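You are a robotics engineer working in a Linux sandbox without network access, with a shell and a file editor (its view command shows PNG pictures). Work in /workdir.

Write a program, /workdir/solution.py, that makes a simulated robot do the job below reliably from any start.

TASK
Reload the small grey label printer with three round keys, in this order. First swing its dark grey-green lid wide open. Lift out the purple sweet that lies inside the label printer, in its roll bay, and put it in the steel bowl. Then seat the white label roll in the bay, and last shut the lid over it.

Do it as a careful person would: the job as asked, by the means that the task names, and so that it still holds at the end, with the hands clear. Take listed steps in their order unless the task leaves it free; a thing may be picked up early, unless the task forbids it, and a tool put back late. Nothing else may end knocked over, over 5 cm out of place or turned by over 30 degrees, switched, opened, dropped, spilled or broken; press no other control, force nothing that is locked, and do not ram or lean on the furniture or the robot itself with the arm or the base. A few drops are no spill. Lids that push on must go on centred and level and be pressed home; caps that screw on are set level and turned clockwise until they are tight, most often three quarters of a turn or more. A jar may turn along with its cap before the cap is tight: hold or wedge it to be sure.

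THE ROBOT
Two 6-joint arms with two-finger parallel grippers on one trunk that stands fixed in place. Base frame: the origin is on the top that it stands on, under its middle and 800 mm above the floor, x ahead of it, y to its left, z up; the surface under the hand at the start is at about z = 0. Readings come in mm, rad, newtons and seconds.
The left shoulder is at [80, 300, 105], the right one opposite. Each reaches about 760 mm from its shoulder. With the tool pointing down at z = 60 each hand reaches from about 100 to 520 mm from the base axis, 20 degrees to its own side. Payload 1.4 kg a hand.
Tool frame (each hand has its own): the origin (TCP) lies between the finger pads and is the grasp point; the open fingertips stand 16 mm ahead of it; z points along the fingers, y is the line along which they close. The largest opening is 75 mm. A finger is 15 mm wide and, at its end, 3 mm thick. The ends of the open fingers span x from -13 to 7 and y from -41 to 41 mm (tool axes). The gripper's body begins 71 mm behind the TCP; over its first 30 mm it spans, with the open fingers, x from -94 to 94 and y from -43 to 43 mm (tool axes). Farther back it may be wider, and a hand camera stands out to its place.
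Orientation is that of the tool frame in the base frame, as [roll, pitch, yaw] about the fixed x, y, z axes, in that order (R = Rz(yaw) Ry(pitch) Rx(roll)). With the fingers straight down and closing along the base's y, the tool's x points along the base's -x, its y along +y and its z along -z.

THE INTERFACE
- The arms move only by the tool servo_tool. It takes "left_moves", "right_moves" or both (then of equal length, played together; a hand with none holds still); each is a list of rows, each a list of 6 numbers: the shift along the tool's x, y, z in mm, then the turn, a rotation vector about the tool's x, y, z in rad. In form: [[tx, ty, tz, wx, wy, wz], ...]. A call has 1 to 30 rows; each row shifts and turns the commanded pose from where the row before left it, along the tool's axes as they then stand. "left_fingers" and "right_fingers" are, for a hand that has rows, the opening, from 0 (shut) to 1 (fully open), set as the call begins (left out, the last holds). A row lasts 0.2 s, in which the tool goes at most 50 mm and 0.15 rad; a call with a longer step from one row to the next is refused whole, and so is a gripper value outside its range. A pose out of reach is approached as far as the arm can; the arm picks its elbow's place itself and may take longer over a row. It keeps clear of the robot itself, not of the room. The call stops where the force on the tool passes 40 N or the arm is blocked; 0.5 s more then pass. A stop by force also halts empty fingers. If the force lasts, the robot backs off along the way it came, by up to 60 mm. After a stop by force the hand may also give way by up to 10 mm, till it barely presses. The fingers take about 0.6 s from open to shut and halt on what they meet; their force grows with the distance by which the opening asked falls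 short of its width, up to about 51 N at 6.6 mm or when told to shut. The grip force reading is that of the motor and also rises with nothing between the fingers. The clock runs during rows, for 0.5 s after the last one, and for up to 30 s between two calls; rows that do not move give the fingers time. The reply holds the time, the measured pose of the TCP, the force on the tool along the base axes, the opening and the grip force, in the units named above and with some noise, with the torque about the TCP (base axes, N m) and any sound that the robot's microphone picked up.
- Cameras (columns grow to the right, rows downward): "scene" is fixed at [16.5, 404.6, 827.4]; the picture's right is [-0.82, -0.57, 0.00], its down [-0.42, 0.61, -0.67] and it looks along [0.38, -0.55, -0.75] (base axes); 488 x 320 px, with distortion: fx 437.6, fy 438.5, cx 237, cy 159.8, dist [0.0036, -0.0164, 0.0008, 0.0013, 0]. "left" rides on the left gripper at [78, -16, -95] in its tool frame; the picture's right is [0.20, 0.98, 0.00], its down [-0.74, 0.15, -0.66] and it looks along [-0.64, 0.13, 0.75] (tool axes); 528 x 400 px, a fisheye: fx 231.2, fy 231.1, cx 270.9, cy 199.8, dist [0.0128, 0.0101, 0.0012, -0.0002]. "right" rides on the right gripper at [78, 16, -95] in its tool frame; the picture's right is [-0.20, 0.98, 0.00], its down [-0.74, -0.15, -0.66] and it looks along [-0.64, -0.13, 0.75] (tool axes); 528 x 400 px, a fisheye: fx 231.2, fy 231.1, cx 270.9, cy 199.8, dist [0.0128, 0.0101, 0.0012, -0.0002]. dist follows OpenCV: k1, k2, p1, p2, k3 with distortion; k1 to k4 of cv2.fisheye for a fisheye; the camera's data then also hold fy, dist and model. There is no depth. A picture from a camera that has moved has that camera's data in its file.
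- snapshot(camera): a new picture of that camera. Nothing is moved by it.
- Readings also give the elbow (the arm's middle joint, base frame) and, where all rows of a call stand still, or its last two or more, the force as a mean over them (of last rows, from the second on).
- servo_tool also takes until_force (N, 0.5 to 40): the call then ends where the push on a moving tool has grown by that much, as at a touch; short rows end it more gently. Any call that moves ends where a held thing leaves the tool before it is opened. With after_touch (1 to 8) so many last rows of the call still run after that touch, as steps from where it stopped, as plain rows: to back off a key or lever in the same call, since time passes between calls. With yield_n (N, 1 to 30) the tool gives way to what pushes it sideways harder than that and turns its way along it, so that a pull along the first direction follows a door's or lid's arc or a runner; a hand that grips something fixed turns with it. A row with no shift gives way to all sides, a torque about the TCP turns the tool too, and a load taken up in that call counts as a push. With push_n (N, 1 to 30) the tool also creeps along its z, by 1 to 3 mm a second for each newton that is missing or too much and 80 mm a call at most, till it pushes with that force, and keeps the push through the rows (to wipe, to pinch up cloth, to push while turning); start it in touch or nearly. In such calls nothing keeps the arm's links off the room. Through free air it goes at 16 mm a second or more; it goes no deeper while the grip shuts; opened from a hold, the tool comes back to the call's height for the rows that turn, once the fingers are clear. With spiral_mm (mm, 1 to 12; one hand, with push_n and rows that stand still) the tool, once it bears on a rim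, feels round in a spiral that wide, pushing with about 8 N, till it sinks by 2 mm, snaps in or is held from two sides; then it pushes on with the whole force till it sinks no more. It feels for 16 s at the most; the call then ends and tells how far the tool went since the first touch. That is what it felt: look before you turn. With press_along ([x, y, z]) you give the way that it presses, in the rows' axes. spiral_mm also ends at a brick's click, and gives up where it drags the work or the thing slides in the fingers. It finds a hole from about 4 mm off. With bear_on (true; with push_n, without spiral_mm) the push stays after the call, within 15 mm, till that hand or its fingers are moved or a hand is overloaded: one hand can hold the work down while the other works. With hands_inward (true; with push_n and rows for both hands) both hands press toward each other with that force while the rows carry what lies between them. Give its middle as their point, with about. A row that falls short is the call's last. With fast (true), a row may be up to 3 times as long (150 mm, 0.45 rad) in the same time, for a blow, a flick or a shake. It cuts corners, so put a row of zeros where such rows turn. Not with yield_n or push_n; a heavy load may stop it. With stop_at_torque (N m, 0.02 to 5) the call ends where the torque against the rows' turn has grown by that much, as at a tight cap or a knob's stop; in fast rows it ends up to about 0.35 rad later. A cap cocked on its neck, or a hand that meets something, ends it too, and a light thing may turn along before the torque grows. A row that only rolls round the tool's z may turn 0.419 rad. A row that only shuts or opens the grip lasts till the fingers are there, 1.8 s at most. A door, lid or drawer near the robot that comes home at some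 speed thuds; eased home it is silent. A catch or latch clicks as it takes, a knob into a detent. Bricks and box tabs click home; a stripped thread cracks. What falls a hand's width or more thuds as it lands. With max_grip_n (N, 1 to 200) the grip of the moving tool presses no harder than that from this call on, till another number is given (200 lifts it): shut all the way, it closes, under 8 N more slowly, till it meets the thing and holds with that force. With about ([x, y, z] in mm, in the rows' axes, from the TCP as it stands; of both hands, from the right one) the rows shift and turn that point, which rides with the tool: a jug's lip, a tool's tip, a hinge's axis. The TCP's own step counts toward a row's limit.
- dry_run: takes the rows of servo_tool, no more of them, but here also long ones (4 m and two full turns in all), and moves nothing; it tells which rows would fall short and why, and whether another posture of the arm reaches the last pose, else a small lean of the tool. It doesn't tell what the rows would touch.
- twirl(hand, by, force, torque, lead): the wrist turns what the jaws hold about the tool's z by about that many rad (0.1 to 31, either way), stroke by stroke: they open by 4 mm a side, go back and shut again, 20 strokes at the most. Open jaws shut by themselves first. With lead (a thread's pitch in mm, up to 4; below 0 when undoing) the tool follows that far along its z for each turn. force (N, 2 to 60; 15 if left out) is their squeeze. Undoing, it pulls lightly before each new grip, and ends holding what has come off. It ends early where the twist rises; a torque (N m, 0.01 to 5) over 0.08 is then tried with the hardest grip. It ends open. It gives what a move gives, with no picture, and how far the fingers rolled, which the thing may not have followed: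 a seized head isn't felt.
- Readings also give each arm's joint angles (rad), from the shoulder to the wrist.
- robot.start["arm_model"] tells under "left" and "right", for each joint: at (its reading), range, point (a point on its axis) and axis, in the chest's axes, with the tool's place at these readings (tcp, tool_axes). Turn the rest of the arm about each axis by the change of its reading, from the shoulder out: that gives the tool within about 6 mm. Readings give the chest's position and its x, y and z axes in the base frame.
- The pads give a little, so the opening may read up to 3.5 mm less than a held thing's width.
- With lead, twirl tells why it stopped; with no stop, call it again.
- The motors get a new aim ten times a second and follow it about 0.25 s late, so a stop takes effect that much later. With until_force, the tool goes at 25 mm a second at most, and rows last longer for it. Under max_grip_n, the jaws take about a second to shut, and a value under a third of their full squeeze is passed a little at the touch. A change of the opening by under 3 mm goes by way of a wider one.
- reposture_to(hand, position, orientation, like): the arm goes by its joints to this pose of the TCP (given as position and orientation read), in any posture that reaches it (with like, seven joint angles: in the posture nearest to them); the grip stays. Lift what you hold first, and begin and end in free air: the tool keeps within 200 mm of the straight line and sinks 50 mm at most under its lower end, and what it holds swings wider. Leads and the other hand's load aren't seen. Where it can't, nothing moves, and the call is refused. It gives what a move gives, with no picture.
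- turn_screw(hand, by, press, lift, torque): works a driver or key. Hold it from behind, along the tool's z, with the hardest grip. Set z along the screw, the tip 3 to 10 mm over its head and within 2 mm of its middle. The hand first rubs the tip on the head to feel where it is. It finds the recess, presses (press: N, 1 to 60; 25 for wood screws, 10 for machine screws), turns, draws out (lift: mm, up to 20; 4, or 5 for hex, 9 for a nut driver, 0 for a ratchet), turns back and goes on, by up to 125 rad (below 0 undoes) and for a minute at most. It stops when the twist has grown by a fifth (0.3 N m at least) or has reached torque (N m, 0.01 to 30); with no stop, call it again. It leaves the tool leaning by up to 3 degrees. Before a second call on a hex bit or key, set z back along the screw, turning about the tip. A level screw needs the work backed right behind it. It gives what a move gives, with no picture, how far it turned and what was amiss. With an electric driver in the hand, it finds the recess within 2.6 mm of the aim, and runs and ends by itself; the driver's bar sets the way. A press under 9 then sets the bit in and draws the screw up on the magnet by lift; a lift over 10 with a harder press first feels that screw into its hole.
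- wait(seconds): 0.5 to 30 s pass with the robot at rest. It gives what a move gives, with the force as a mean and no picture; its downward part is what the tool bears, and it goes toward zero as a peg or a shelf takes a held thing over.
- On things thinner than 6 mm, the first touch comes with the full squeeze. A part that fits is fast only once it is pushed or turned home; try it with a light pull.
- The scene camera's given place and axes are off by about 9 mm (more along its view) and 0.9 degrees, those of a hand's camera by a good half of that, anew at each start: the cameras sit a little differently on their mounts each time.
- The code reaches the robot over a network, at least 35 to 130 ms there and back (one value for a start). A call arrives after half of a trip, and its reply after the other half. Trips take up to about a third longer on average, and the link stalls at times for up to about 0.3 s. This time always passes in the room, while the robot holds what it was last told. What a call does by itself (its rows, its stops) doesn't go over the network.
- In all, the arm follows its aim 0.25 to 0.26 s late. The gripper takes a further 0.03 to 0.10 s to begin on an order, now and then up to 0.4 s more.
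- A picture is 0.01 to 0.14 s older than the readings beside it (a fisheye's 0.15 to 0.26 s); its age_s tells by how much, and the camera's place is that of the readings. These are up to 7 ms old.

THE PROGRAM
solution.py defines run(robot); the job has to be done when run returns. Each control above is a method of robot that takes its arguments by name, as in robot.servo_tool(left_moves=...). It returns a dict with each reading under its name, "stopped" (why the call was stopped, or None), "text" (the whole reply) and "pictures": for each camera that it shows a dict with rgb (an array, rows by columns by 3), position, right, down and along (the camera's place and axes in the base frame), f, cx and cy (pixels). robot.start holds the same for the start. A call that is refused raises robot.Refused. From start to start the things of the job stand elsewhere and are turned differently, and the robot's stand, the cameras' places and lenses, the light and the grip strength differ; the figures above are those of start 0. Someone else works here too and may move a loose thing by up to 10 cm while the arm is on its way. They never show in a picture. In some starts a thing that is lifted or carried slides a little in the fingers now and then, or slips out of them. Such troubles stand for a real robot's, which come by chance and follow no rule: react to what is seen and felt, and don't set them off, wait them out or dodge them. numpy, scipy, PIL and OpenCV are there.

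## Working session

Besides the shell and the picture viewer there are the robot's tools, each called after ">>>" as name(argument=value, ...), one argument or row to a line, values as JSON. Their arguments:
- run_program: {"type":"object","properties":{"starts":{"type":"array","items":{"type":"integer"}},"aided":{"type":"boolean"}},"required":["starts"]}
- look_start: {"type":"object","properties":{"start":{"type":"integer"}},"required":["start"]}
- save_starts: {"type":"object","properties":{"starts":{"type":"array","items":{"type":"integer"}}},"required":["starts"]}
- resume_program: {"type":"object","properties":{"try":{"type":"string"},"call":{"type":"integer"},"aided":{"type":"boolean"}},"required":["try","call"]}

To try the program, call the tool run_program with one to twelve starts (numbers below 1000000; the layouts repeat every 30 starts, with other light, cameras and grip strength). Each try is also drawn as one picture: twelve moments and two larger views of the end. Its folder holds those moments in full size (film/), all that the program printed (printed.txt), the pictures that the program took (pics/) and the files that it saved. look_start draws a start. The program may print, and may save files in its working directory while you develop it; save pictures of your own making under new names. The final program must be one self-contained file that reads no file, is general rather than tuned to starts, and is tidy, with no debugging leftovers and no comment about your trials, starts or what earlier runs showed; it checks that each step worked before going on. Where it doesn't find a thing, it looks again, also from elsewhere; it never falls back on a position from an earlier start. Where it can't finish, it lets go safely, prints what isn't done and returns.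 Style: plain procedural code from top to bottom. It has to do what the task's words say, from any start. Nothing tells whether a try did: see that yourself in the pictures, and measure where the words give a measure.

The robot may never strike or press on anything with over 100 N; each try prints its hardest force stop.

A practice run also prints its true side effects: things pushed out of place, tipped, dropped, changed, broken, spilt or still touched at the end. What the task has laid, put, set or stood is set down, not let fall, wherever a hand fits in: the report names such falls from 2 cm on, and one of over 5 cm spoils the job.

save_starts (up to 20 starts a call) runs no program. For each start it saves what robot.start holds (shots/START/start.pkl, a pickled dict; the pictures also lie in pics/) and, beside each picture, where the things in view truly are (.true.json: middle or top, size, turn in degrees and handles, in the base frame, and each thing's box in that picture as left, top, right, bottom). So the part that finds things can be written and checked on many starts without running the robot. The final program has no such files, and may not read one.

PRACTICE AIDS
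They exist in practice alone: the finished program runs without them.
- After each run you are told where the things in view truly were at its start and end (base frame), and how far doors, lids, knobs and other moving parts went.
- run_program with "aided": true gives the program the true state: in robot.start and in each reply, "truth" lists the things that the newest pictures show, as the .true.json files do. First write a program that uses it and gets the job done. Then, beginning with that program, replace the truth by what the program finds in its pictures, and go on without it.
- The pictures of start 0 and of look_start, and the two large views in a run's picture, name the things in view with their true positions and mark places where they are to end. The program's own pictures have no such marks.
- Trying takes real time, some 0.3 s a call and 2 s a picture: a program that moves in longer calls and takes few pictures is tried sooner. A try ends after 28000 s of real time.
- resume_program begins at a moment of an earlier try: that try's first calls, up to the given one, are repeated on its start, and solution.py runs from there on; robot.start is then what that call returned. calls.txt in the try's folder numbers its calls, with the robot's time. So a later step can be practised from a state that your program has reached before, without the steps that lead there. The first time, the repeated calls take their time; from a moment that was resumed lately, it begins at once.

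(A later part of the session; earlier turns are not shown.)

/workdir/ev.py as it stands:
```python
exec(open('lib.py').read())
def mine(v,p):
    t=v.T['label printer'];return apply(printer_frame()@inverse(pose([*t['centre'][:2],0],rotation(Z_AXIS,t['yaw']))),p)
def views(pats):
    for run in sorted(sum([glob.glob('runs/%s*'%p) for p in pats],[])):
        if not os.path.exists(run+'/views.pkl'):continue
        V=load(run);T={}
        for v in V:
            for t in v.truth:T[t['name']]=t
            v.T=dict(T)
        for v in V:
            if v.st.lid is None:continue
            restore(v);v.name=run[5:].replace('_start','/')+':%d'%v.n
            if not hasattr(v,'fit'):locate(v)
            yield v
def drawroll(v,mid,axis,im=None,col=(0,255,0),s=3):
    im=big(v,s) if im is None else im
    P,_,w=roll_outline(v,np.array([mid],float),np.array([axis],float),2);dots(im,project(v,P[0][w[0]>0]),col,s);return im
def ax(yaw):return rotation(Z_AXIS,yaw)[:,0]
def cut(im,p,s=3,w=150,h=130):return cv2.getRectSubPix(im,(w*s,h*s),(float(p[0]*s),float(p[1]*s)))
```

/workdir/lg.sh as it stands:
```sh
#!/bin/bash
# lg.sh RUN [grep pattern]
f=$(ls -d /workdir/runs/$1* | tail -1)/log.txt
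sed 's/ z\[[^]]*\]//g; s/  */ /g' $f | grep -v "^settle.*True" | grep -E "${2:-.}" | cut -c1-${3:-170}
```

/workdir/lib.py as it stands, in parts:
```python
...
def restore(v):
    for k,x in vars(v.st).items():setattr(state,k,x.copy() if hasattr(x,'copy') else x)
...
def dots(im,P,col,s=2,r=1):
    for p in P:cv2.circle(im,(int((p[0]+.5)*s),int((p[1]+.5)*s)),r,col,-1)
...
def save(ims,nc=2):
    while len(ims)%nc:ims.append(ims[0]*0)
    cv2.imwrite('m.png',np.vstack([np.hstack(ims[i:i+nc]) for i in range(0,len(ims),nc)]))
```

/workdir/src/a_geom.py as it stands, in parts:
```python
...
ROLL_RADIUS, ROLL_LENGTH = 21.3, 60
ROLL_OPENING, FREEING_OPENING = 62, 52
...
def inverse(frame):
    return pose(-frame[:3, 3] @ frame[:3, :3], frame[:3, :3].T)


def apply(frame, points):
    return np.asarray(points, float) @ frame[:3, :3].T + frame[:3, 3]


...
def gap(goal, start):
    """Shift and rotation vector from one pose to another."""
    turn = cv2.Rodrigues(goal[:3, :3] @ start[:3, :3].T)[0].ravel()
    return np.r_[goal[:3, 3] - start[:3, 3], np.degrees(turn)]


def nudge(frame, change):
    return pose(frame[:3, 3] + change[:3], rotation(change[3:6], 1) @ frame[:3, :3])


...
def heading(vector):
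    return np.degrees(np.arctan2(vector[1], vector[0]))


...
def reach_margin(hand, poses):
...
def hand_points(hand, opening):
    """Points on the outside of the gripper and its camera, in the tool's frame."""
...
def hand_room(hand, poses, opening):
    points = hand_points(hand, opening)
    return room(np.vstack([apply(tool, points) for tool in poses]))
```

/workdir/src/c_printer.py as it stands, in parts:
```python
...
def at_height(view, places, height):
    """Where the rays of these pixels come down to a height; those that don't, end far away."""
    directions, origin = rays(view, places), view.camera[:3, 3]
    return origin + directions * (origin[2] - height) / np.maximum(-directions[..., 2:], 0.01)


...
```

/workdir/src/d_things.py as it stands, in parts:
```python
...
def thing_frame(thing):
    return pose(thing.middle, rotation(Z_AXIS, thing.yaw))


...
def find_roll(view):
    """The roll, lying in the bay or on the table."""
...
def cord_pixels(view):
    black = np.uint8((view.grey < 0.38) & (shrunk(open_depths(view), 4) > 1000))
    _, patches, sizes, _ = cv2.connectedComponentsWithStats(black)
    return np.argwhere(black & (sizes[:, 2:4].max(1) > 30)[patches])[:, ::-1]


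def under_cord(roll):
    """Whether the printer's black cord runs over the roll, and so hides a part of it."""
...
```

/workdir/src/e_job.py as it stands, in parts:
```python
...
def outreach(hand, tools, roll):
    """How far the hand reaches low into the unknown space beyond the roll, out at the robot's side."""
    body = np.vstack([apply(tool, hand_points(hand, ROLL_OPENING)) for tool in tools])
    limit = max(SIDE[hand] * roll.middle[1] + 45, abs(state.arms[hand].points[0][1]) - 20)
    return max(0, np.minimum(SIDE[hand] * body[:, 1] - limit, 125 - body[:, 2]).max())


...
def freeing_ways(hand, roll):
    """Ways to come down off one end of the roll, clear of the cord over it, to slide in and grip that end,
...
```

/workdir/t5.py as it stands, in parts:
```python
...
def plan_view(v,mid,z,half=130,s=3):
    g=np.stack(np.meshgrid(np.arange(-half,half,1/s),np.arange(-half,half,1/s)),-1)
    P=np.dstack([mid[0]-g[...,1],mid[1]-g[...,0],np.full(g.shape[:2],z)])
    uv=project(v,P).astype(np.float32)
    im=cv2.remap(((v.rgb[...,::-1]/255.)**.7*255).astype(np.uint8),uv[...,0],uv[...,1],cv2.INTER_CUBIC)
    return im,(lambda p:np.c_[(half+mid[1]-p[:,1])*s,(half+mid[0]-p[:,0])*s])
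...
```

```bash
cd /workdir; ./lg.sh 020_start105 . 165 | sed -n '/^find_roll/,$p' | grep -v "^go_to_best" | head -100
```

```text
find_roll -> middle=[ 296.6 -189.5 21.3] yaw=47.2 s0.48 TRUE [ 294.2 -188.4 21. ] 49.0 (4.1s)
travel right P[ 304.8 -192.5 120.9] -> True t133.9 e[-0.3 -1.9 0.9 -0.3 -0. 0.2] F[-3. 0. -2.] w29.9/0 
 view 16 right ['seat_roll', 'locate_roll', 'confirmed'] t 133.9 lid true 102.9
find_roll -> middle=[ 293. -190.1 21.3] yaw=47.2 s0.53 TRUE [ 294.2 -188.4 21. ] 49.0 (4.7s)
under_cord -> True 
under_cord -> True 
set_fingers right 52 -> True t140.0 e[ 0. -1.9 0.5 -0.2 0. 0.1] F[-0. 0. 1.] w51.7/0 
travel right P[ 346.9 -163.6 100.2] [5 P[ 380.8 -185.1 29.2]] 40 -> True t147.1 e[-1.4 -1.7 -0.5 -0.5 -0.1 -0.1] F[-3. -1. 0.] w51.7/0 
 view 17 right ['seat_roll', 'free_roll', 'approach'] t 147.1 lid true 102.9
find_roll -> middle=[ 292.6 -187.9 21.3] yaw=50.8 s0.54 TRUE [ 294.2 -188.4 21. ] 49.0 (4.5s)
slide right [2 P[ 344.8 -158. 55.2]] -> True t153.2 e[-0.6 -1.6 0.2 -0.2 -0.2 -0.3] F[ 0. -1. 1.] w51.7/0 
slide right [1 P[ 344.8 -158. 55.2]] -> True t154.0 e[-0.5 -0.6 -1.3 -0.2 -0.2 -0. ] F[-3. -2. 0.] w51.7/0 
slide right [1 P[ 344.8 -158. 55.2]] -> True t154.8 e[ 1.4 0.3 -0.4 -0. -0.1 0.2] F[-1. 0. 1.] w51.7/0 
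slide right [1 P[ 344.8 -158. 55.2]] -> True t155.7 e[-0.4 -0.4 -1.7 -0.1 0.1 0.1] F[2. 0. 1.] w51.7/0 
slide right [3 P[ 309.8 -172. 30.2]] 6 -> True t158.9 e[15.8 12.5 -3.6 2.8 -3.4 -0.9] F[6. 4. 1.] w51.7/0 
settle right P[ 309.8 -172. 30.2] 1.2 1 4 -> False t158.9 e[15.8 12.5 -3.6 2.8 -3.4 -0.9] F[6. 4. 1.] w51.7/0 
set_fingers right 0 25 -> True t163.1 e[10.1 17.6 0. 4.7 -1.9 -1. ] F[2. 5. 2.] w0.0/21 
set_fingers right 52 -> True t164.4 e[13.8 10.5 -3.6 2.4 -3.2 -0.7] F[4. 3. 0.] w52.2/0 
slide right [1 P[ 326.7 -167.6 101. ]] -> True t166.0 e[-3.3 -3.5 -4.4 -1.6 1.1 0.3] F[ -4. 2. -10.] w52.6/0 
free_roll -> None (8.1s)
set_fingers right 75 -> True t167.2 e[-2.5 -1.8 -2. -0.5 0.8 -0.2] F[ 0. -0. -2.] w75.0/0 
travel right P[ 277.4 -193.8 141. ] -> True t169.4 e[-9.7 -8.8 -5.4 -2. 2.4 1.1] F[ 3. 1. -5.] w75.0/0 
 view 18 right ['locate_roll', 'confirmed', 'sightings'] t 169.4 lid true 99.0
find_roll -> middle=[ 292.5 -205.9 21.3] yaw=16.4 s0.48 TRUE [ 364.4 -167.9 22. ] 18.0 (4.8s)
travel right P[ 300.6 -209.3 120.9] -> True t177.2 e[ 0.3 -0.6 -1.9 -0.3 -0.2 0.2] F[-2. 0. -2.] w75.0/0 ['heard: thud'] 
 view 19 right ['seat_roll', 'locate_roll', 'confirmed'] t 177.2 lid true -0.0
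find_roll -> middle=[ 255.2 -278.6 21.3] yaw=98.0 s0.48 TRUE [ 313.3 -212.8 22. ] -81.0 (5.9s)
travel right P[ 262.2 -273.4 120.9] -> True t186.5 e[ 0.7 0.4 -1.9 0.2 0.2 -0.3] F[2. 0. 2.] w75.0/0 
 view 20 right ['seat_roll', 'locate_roll', 'confirmed'] t 186.5 lid true -0.0
find_roll -> middle=[ 256.5 -278.4 21.3] yaw=102.4 s0.53 TRUE [ 313.3 -212.8 22. ] -81.0 (5.7s)
under_cord -> True 
under_cord -> True 
set_fingers right 52 -> True t193.7 e[ 0.4 -0.2 -1.6 0.2 0.2 -0. ] F[ 1. -1. -0.] w52.3/0 
travel right P[ 161.3 -243.7 100.5] [5 P[ 141.9 -266.6 29.5]] 40 -> False t193.7 e[ 0.4 -0.2 -1.6 0.2 0.2 -0. ] F[ 1. -1. -0.] w52.3/0 
travel right P[ 161. -244.6 100.6] [5 P[ 142. -267.4 29.6]] 40 -> False t193.7 e[ 0.4 -0.2 -1.6 0.2 0.2 -0. ] F[ 1. -1. -0.] w52.3/0 
travel right P[ 154.9 -245.8 100.8] [5 P[ 143.8 -267.8 29.8]] 40 -> False t193.7 e[ 0.4 -0.2 -1.6 0.2 0.2 -0. ] F[ 1. -1. -0.] w52.3/0 
travel right P[ 164.3 -243.6 100.1] [5 P[ 140.4 -267. 29.1]] 40 -> False t193.7 e[ 0.4 -0.2 -1.6 0.2 0.2 -0. ] F[ 1. -1. -0.] w52.3/0 
travel right P[ 353.5 -310.5 100.6] [5 P[ 353.8 -291. 29.6]] 40 -> True t202.0 e[-0.4 -0.8 -1.4 0.2 -0. -0.3] F[2. 1. 2.] w52.3/0 
 view 21 right ['seat_roll', 'free_roll', 'approach'] t 202.0 lid true -0.0
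find_roll -> middle=[ 257.1 -280. 21.3] yaw=99.2 s0.48 TRUE [ 313.3 -212.8 22. ] -81.0 (6.1s)
slide right [2 P[ 352.1 -317.4 55.6]] -> True t209.8 e[ 0.1 -0.5 0.1 0.2 -0.1 0.5] F[-1. -0. 1.] w52.3/0 
slide right [3 P[ 262.4 -302.6 30.6]] 6 -> True t214.9 e[ 1.2 -2.7 -0.5 -0.5 -0.7 0.5] F[-1. -2. -0.] w52.3/0 
slide right [1 P[ 262.4 -302.6 30.6]] -> True t215.7 e[ 0.7 -1.1 -0.2 -0.5 -0.2 0.4] F[-1. -1. 0.] w52.3/0 
set_fingers right 0 25 -> True t219.7 e[ 0. 0.4 -0.3 -0.2 0.2 0.2] F[-2. -1. -0.] w0.0/46 
set_fingers right 52 -> True t221.1 e[ 0.7 1.6 -0.6 0.1 -0.2 -0. ] F[3. 0. 0.] w51.5/0 
slide right [1 P[ 266.1 -298.7 104.7]] -> True t222.7 e[-0.6 -0.1 -0.3 -0.2 0.3 0.1] F[-1. -2. -2.] w51.4/0 
free_roll -> None (10.5s)
set_fingers right 75 -> True t223.8 e[-0.3 -0.4 0.5 0.1 0.3 -0. ] F[-1. -1. -1.] w74.7/0 
travel right P[ 214.2 -299.1 141. ] -> True t228.3 e[-0.5 -1.1 -1.2 -0.2 0.3 0.2] F[2. 0. 2.] w74.7/0 
 view 22 right ['locate_roll', 'confirmed', 'sightings'] t 228.3 lid true -0.0
find_roll -> middle=[ 232.1 -265.4 21.3] yaw=54.8 s0.42 TRUE [ 282.8 -207.9 22. ] -125.0 (5.0s)
travel right P[ 240.8 -265.9 120.9] -> True t235.7 e[-0.5 -1.8 -1.6 -0.2 -0.2 0.2] F[-3. -1. -1.] w74.7/0 
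 view 23 right ['seat_roll', 'locate_roll', 'confirmed'] t 235.7 lid true -0.0
find_roll -> middle=[ 228.8 -264.4 21.3] yaw=54.8 s0.50 TRUE [ 282.8 -207.9 22. ] -125.0 (4.7s)
under_cord -> True 
under_cord -> True 
set_fingers right 52 -> True t241.9 e[-0.1 -1.6 -1. -0.1 -0.2 0.2] F[-1. 0. 0.] w51.2/0 
travel right P[ 291. -251.6 100.5] [5 P[ 280.5 -272.8 29.5]] 40 -> True t249.1 e[-0.4 -1.3 -1.7 -0.2 -0.1 -0.2] F[ 1. 0. -0.] w51.2/0 
 view 24 right ['seat_roll', 'free_roll', 'approach'] t 249.1 lid true -0.0
find_roll -> middle=[ 485.8 -402.3 21.3] yaw=-2.0 s0.32 TRUE [ 282.8 -207.9 22. ] -125.0 (4.6s)
free_roll -> None (8.8s)
set_fingers right 75 -> True t255.0 e[-0.6 -1.2 -2. -0.2 -0.1 -0.1] F[-2. 1. -1.] w74.3/0 
travel right P[ 240.4 -263.2 141. ] -> True t257.7 e[-1.1 -0.4 -0.8 0.1 0.3 0.5] F[-2. 1. -1.] w74.3/0 
 view 25 right ['locate_roll', 'confirmed', 'sightings'] t 257.7 lid true -0.0
find_roll -> middle=[ 232.2 -266.4 21.3] yaw=54.0 s0.43 TRUE [ 282.8 -207.9 22. ] -125.0 (5.1s)
travel right P[ 240.9 -267. 120.9] -> True t264.8 e[-0.8 -1.1 -1.4 -0.3 -0.1 0.3] F[-3. 0. -0.] w74.3/0 
 view 26 right ['seat_roll', 'locate_roll', 'confirmed'] t 264.8 lid true -0.0
find_roll -> middle=[ 229.2 -265.1 21.3] yaw=54.8 s0.53 TRUE [ 282.8 -207.9 22. ] -125.0 (4.6s)
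under_cord -> True 
under_cord -> True 
travel right P[ 329.9 -285.1 200. ] -> True t271.3 e[-0.8 0.5 0.3 0.2 0.4 -0. ] F[3. 0. 3.] w74.3/0 
set_fingers left 52 -> True t272.5 e[ 1.1 -0.1 0.5 -0.1 -0.2 -0.1] F[ 2. -0. 2.] w52.3/0 
travel left P[ 170.2 -273.1 99.4] [5 P[ 166.1 -241.9 28.4]] 40 -> False t272.5 e[ 1.1 -0.1 0.5 -0.1 -0.2 -0.1] F[ 2. -0. 2.] w52.3/0 
travel left P[ 170. -272.1 99. ] [5 P[ 166.6 -241.3 28. ]] 40 -> False t272.5 e[ 1.1 -0.1 0.5 -0.1 -0.2 -0.1] F[ 2. -0. 2.] w52.3/0 
travel left P[ 169.7 -271.1 98.6] [5 P[ 167.2 -240.9 27.6]] 40 -> False t272.5 e[ 1.1 -0.1 0.5 -0.1 -0.2 -0.1] F[ 2. -0. 2.] w52.3/0 
travel left P[ 159.2 -263.6 98.5] [5 P[ 168.7 -241.1 27.5]] 40 -> False t272.5 e[ 1.1 -0.1 0.5 -0.1 -0.2 -0.1] F[ 2. -0. 2.] w52.3/0 
travel left P[ 167.2 -268.7 98.1] [5 P[ 167.7 -240.4 27.1]] 40 -> False t272.5 e[ 1.1 -0.1 0.5 -0.1 -0.2 -0.1] F[ 2. -0. 2.] w52.3/0 
travel left P[ 158.9 -262.7 97.9] [5 P[ 169.1 -240.7 26.9]] 40 -> False t272.5 e[ 1.1 -0.1 0.5 -0.1 -0.2 -0.1] F[ 2. -0. 2.] w52.3/0 
travel left P[ 166.6 -267.6 97.6] [5 P[ 168.2 -240. 26.6]] 40 -> True t288.9 e[-1.9 1.7 2.9 -0.1 -0.1 0. ] F[ 0. -1. 1.] w52.3/0 
 view 27 left ['seat_roll', 'free_roll', 'approach'] t 288.9 lid true -0.0
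find_roll -> middle=[ 223.8 -266. 21.3] yaw=54.0 s0.28 TRUE [ 282.8 -207.9 22. ] -125.0 (4.7s)
slide left [2 P[ 161.2 -267.6 52.6]] -> True t295.1 e[ 1.1 2. 2.9 -0.1 -0.2 0.4] F[-0. 0. 2.] w52.3/0 
slide left [1 P[ 161.2 -267.6 52.6]] -> True t295.8 e[-0.3 1.4 -1.5 0.2 -0.1 0.3] F[-0. 2. 1.] w52.3/0 
slide left [1 P[ 161.2 -267.6 52.6]] -> True t296.6 e[-0.3 -1.5 0.4 -0.2 0.1 0. ] F[-1. 5. -0.] w52.3/0 
slide left [1 P[ 161.2 -267.6 52.6]] -> True t297.4 e[ 0.6 -0.4 -0.7 0. 0.1 0.1] F[ 1. -3. 0.] w52.3/0 
slide left [3 P[ 211.8 -278.6 27.6]] 6 -> False t298.9 e[0. 0. 0. 0. 0. 0.] F[0. 0. 2.] w52.3/0 ['left hand out of reach, approached as far as the arm can: row 5 (ro
slide left [1 P[ 165.4 -252.7 101.4]] -> True t300.5 e[ 1.3 -1. -5.8 0. 0.1 0.1] F[-1. -0. -2.] w52.3/0 
free_roll -> None (12.0s)
set_fingers left 75 -> True t301.7 e[ 1.5 -0.4 -5.1 0.1 -0. 0. ] F[-1. 0. -1.] w74.8/0 
travel left P[329.9 284.9 200. ] -> True t310.7 e[ 2.6 -1.5 -5.6 -0.3 -0. -0.5] F[ 2. -0. 2.] w74.8/0 
travel right P[ 173.6 -276.4 141. ] -> True t313.3 e[ 1.3 -1.4 -0.4 -0. -0.4 -0. ] F[ 1. -2. 1.] w74.3/0 
 view 28 right ['locate_roll', 'confirmed', 'sightings'] t 313.3 lid true -0.0
find_roll -> middle=[ 312.5 -399.2 21.3] yaw=-9.2 s0.35 TRUE [ 282.8 -207.9 22. ] -125.0 (5.1s)
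travel right P[ 321. -302.4 120.9] -> True t321.8 e[-2.2 -1.2 -0.7 -0.3 0.1 0.5] F[-3. 0. -0.] w74.3/0 
 view 29 right ['seat_roll', 'locate_roll', 'confirmed'] t 321.8 lid true -0.0
find_roll -> middle=[ 228.2 -264.2 21.3] yaw=55.2 s0.40 TRUE [ 282.8 -207.9 22. ] -125.0 (5.1s)
travel right P[ 234.7 -258.3 120.9] -> True t329.4 e[-1.1 0.1 -0.8 0.1 0.2 -0.4] F[2. 0. 1.] w74.3/0 
 view 30 right ['seat_roll', 'locate_roll', 'confirmed'] t 329.4 lid true -0.0
find_roll -> middle=[ 270. -447.3 21.3] yaw=170.8 s0.22 TRUE [ 282.8 -207.9 22. ] -125.0 (6.0s)
travel right P[ 202.1 -200.5 155. ] -> True t337.3 e[-0.6 -2. -0.3 -0.3 0.4 0.4] F[1. 1. 1.] w74.3/0 
```

View /workdir/runs/020_start105/film.png

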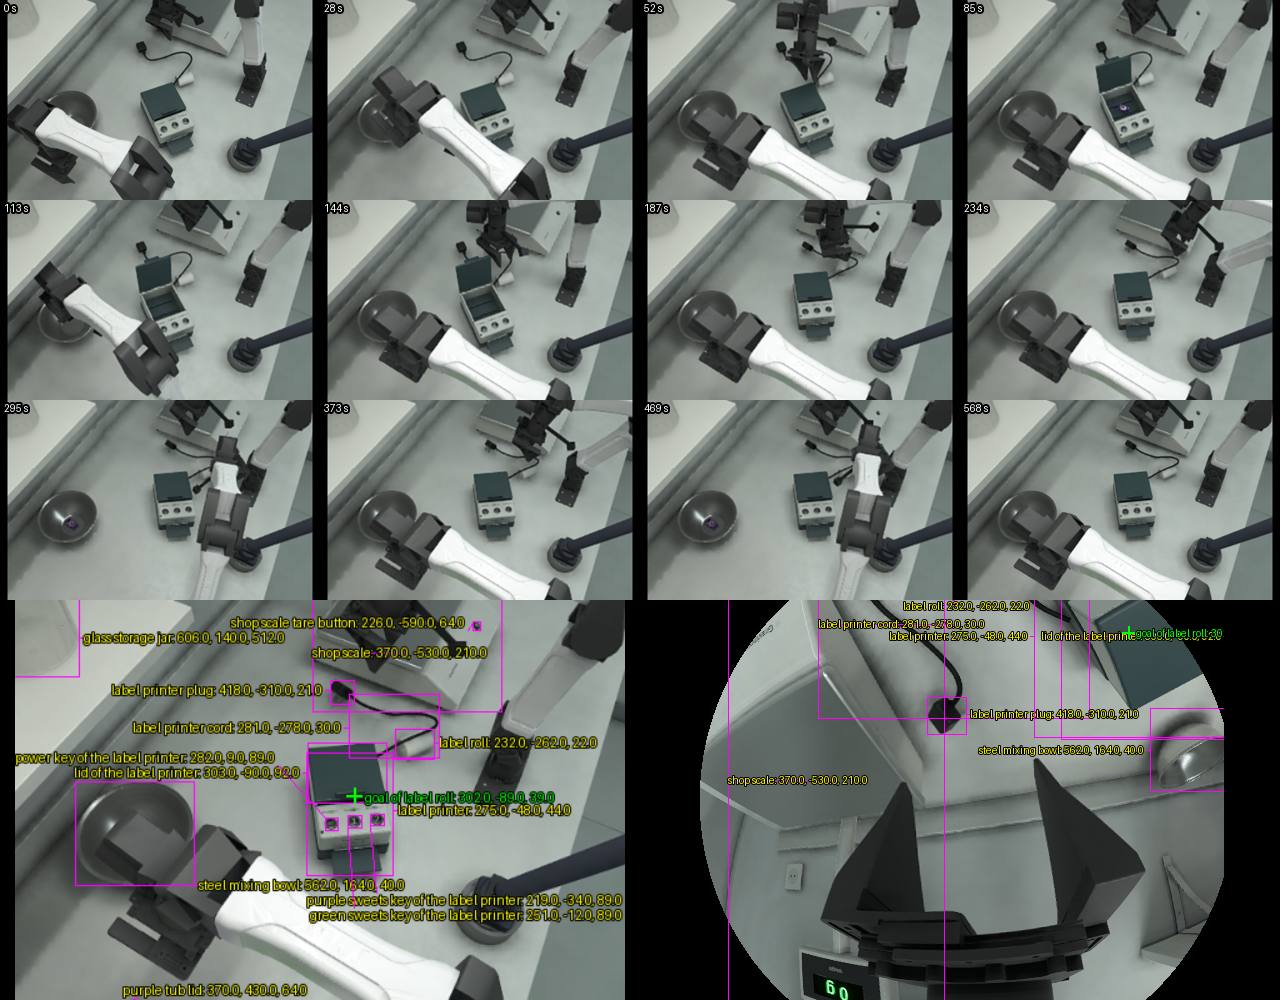

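```bash
cd /workdir; cat > t6.py <<'E'
exec(open('t5.py').read().split('for v in views')[0])
V={v.n:v for v in views(['020_start105']) if v.n<20}
ims=[cv2.resize(((V[n].rgb[:,:,::-1]/255.)**.7*255).astype(np.uint8),None,fx=1.5,fy=1.5) for n in (16,17,18)]
v=V[16];restore(v);roll=find_roll(v);ranked=[]
for cost,way in freeing_ways(v.hand,roll):
    between = [nudge(end, gap(start, end) / 3) for start, end in zip(way, way[1:])]
    sp=hand_room(v.hand,way+between,FREEING_OPENING)
    if sp>1:ranked.append((cost-min(sp,12),len(ranked),sp,cost,way))
n=0;first=None
for c,_,sp,cost,way in sorted(ranked):
    m=reach_margin(v.hand,way)
    if m>.04:
        g=way[3];print(round(c,1),round(sp,1),g[:3,3],'tilt %.0f lean %.0f'%(np.degrees(np.arcsin(-g[2,0])),np.degrees(g[2,1])),'head',round(heading(-g[:3,0])),'out',round(outreach(v.hand,way,roll),1),round(m,2));n+=1
        first=first or way
        if n>9:break
im,f=plan_view(v,roll.middle,52,100)
for t,col,op in zip(first[1:],((255,0,0),(255,255,0),(0,0,255),(255,0,255)),(52,52,52,43)):
    P=apply(t,hand_points(v.hand,op));P=P[(P[:,2]>5)&(P[:,2]<72)];dots(im,f(P),col,1,3)
ims.append(cv2.copyMakeBorder(im,0,0,0,192,0))
save(ims,2)
E
OMP_NUM_THREADS=1 python3 t6.py
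```

```text
16.1 3.2 [ 311.1 -175.3   30.2] tilt 5 lean 20 head 45 out 2.6 0.09
22.5 17.1 [ 275.6 -208.9   30.7] tilt 10 lean 0 head 47 out 17.6 0.39
23.1 5.4 [ 310.5 -175.9   30.1] tilt 9 lean 20 head 44 out 10.6 0.19
25.7 9.8 [ 272.3 -208.    29.7] tilt 19 lean -20 head 54 out 28.4 0.46
26.1 20.7 [ 275.  -209.5   30.5] tilt 15 lean 0 head 47 out 22.4 0.45
28.6 14.8 [ 273.4 -209.    30.1] tilt 20 lean -10 head 51 out 31.3 0.49
29.6 20.0 [ 274.5 -210.1   30.2] tilt 20 lean 0 head 47 out 30.2 0.51
32.3 9.1 [ 271.8 -208.7   29.4] tilt 23 lean -20 head 56 out 35.7 0.39
33.1 16.2 [ 276.8 -210.    30.5] tilt 10 lean 10 head 45 out 24.2 0.32
35.3 2.3 [ 310.  -176.4   29.9] tilt 14 lean 20 head 42 out 18.5 0.28
```

View /workdir/m.png

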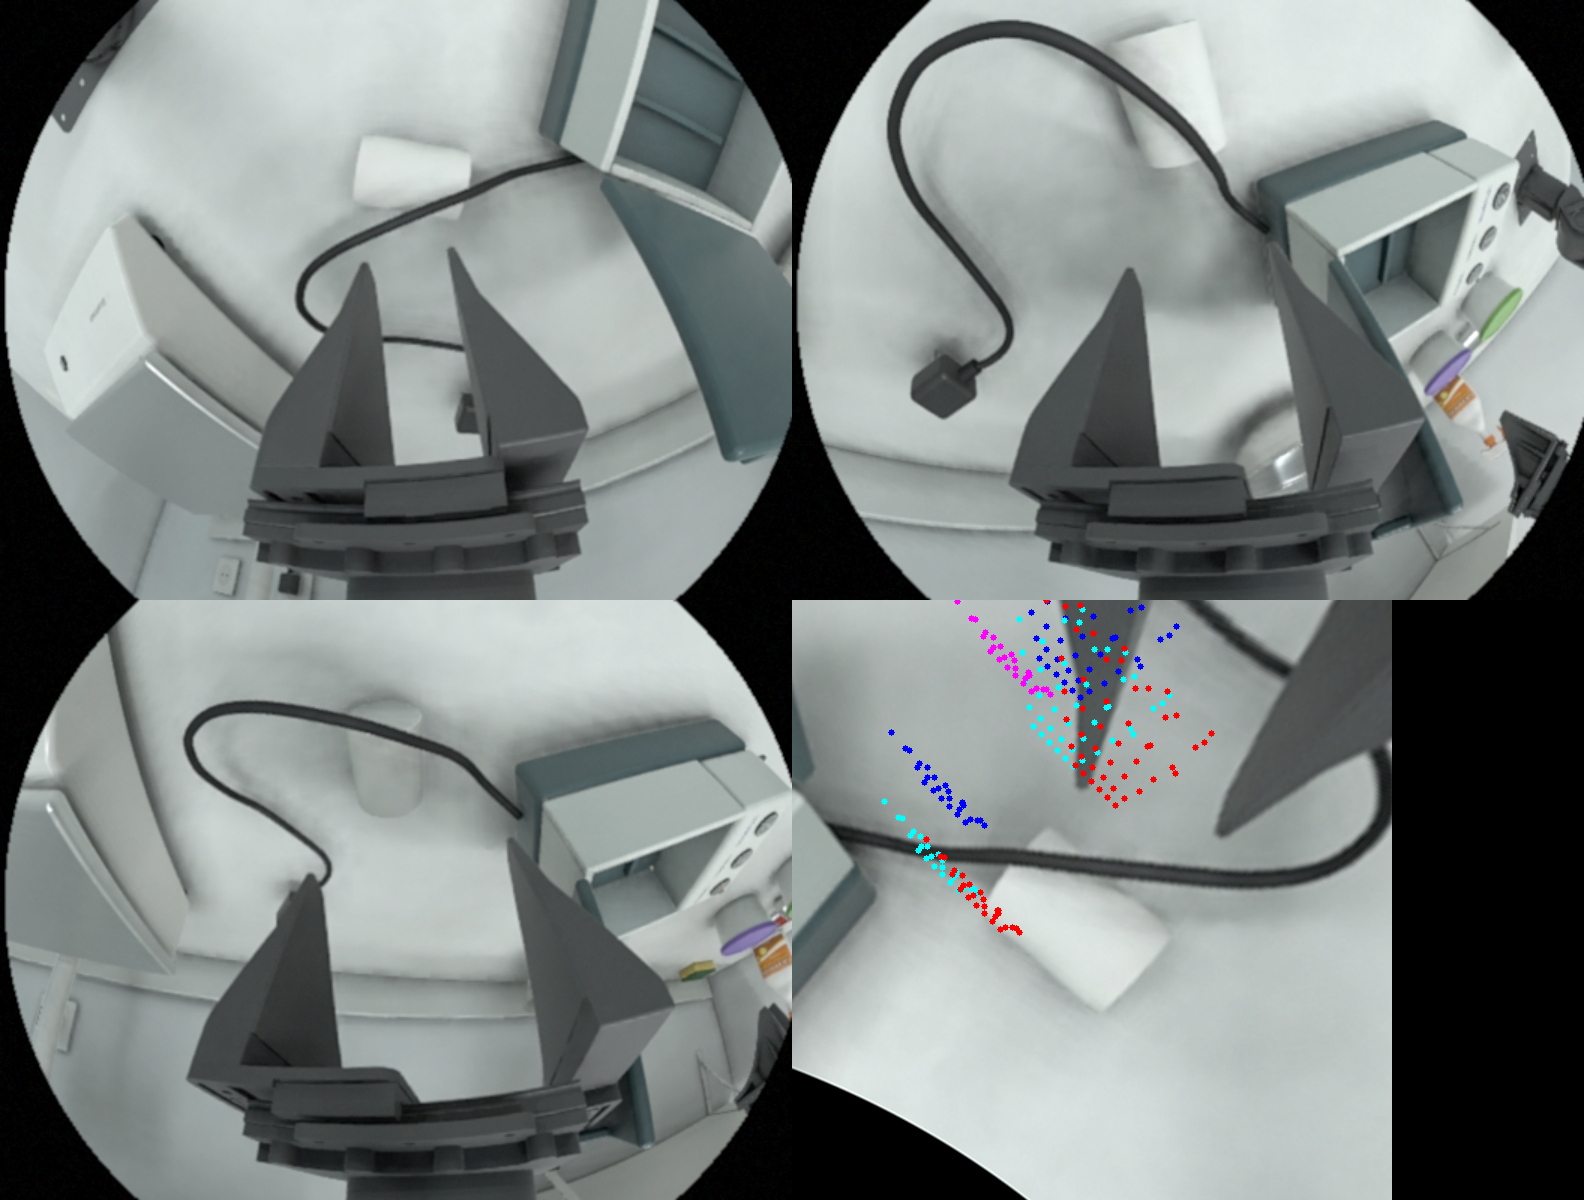

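```bash
cd /workdir; cat > t7.py <<'E'
exec(open('t5.py').read().split('for v in views')[0])
R=[]
for v in views(['015','020']):
    if v.by[-1]=='confirmed' and 'locate_roll' in v.by and v.n<19:
        roll=find_roll(v)
        if roll is None or not under_cord(roll):continue
        places=cord_pixels(v);im,f=plan_view(v,roll.middle,54,75,s=3)
        cp=np.vstack([at_height(v, places, 2 * ROLL_RADIUS + rise) for rise in (2, 12, 22)])
        cord=apply(inverse(thing_frame(roll)),cp)*(1,1,0);d=np.linalg.norm(cord,axis=1)
        k=d<d.min()+50;cord=cord[k];normal=np.r_[np.linalg.eigh(np.cov(cord[:, :2].T))[1][:, 0], 0];normal*=np.sign(normal[0])
        print(v.name,roll.yaw.round(),normal*100,np.percentile(cord@normal,[2,50,98]),len(places),v.camera[:3,3]-roll.middle)
        dots(im,f(cp[k][::5]),(0,0,255),1)
        dots(im,f(apply(thing_frame(roll),[(x,y,0) for x in range(-30,31,2) for y in (-21,21)]+[(x,y,0) for x in (-30,30) for y in range(-21,22,2)])),(0,255,0),1)
        cv2.putText(im,v.name,(5,20),0,.6,(0,0,255),2);ims.append(im)
        R.append((v.run,v.n,roll.middle,roll.yaw))
pickle.dump(R,open('cordcases.pkl','wb'))
save(ims,4)
E
OMP_NUM_THREADS=1 python3 t7.py
```

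```text
015/74:16 123.0 [58.4 81.2 -0. ] [-0.   5.5 10.9] 3323 [-56.7  19.2 201.1]
015/75:16 48.0 [ 59.4 -80.5   0. ] [ 4.8 10.3 16.9] 1943 [-48.3  41.  204.6]
015/78:16 43.0 [ 91.7 -39.9  -0. ] [-28.9 -16.3  20.7] 2542 [-65.    8.8 196.8]
015/89:16 168.0 [79.4 60.8 -0. ] [-6.5 14.8 37.3] 2189 [-166.5  -40.7  133.7]
020/104:17 124.0 [59.2 80.6 -0. ] [-0.5  5.4 11. ] 3300 [-58.8   8.  202.8]
020/105:16 47.0 [ 60.5 -79.6   0. ] [ 4.3  9.9 16.5] 2048 [-47.5  33.7 198.1]
020/108:16 44.0 [ 89.1 -45.3  -0. ] [-27.  -15.2  18.5] 2829 [-53.7   5.  196.4]
020/119:16 165.0 [77.6 63.1 -0. ] [-8.4 14.  35.6] 2685 [-157.7  -40.5  133.4]
```

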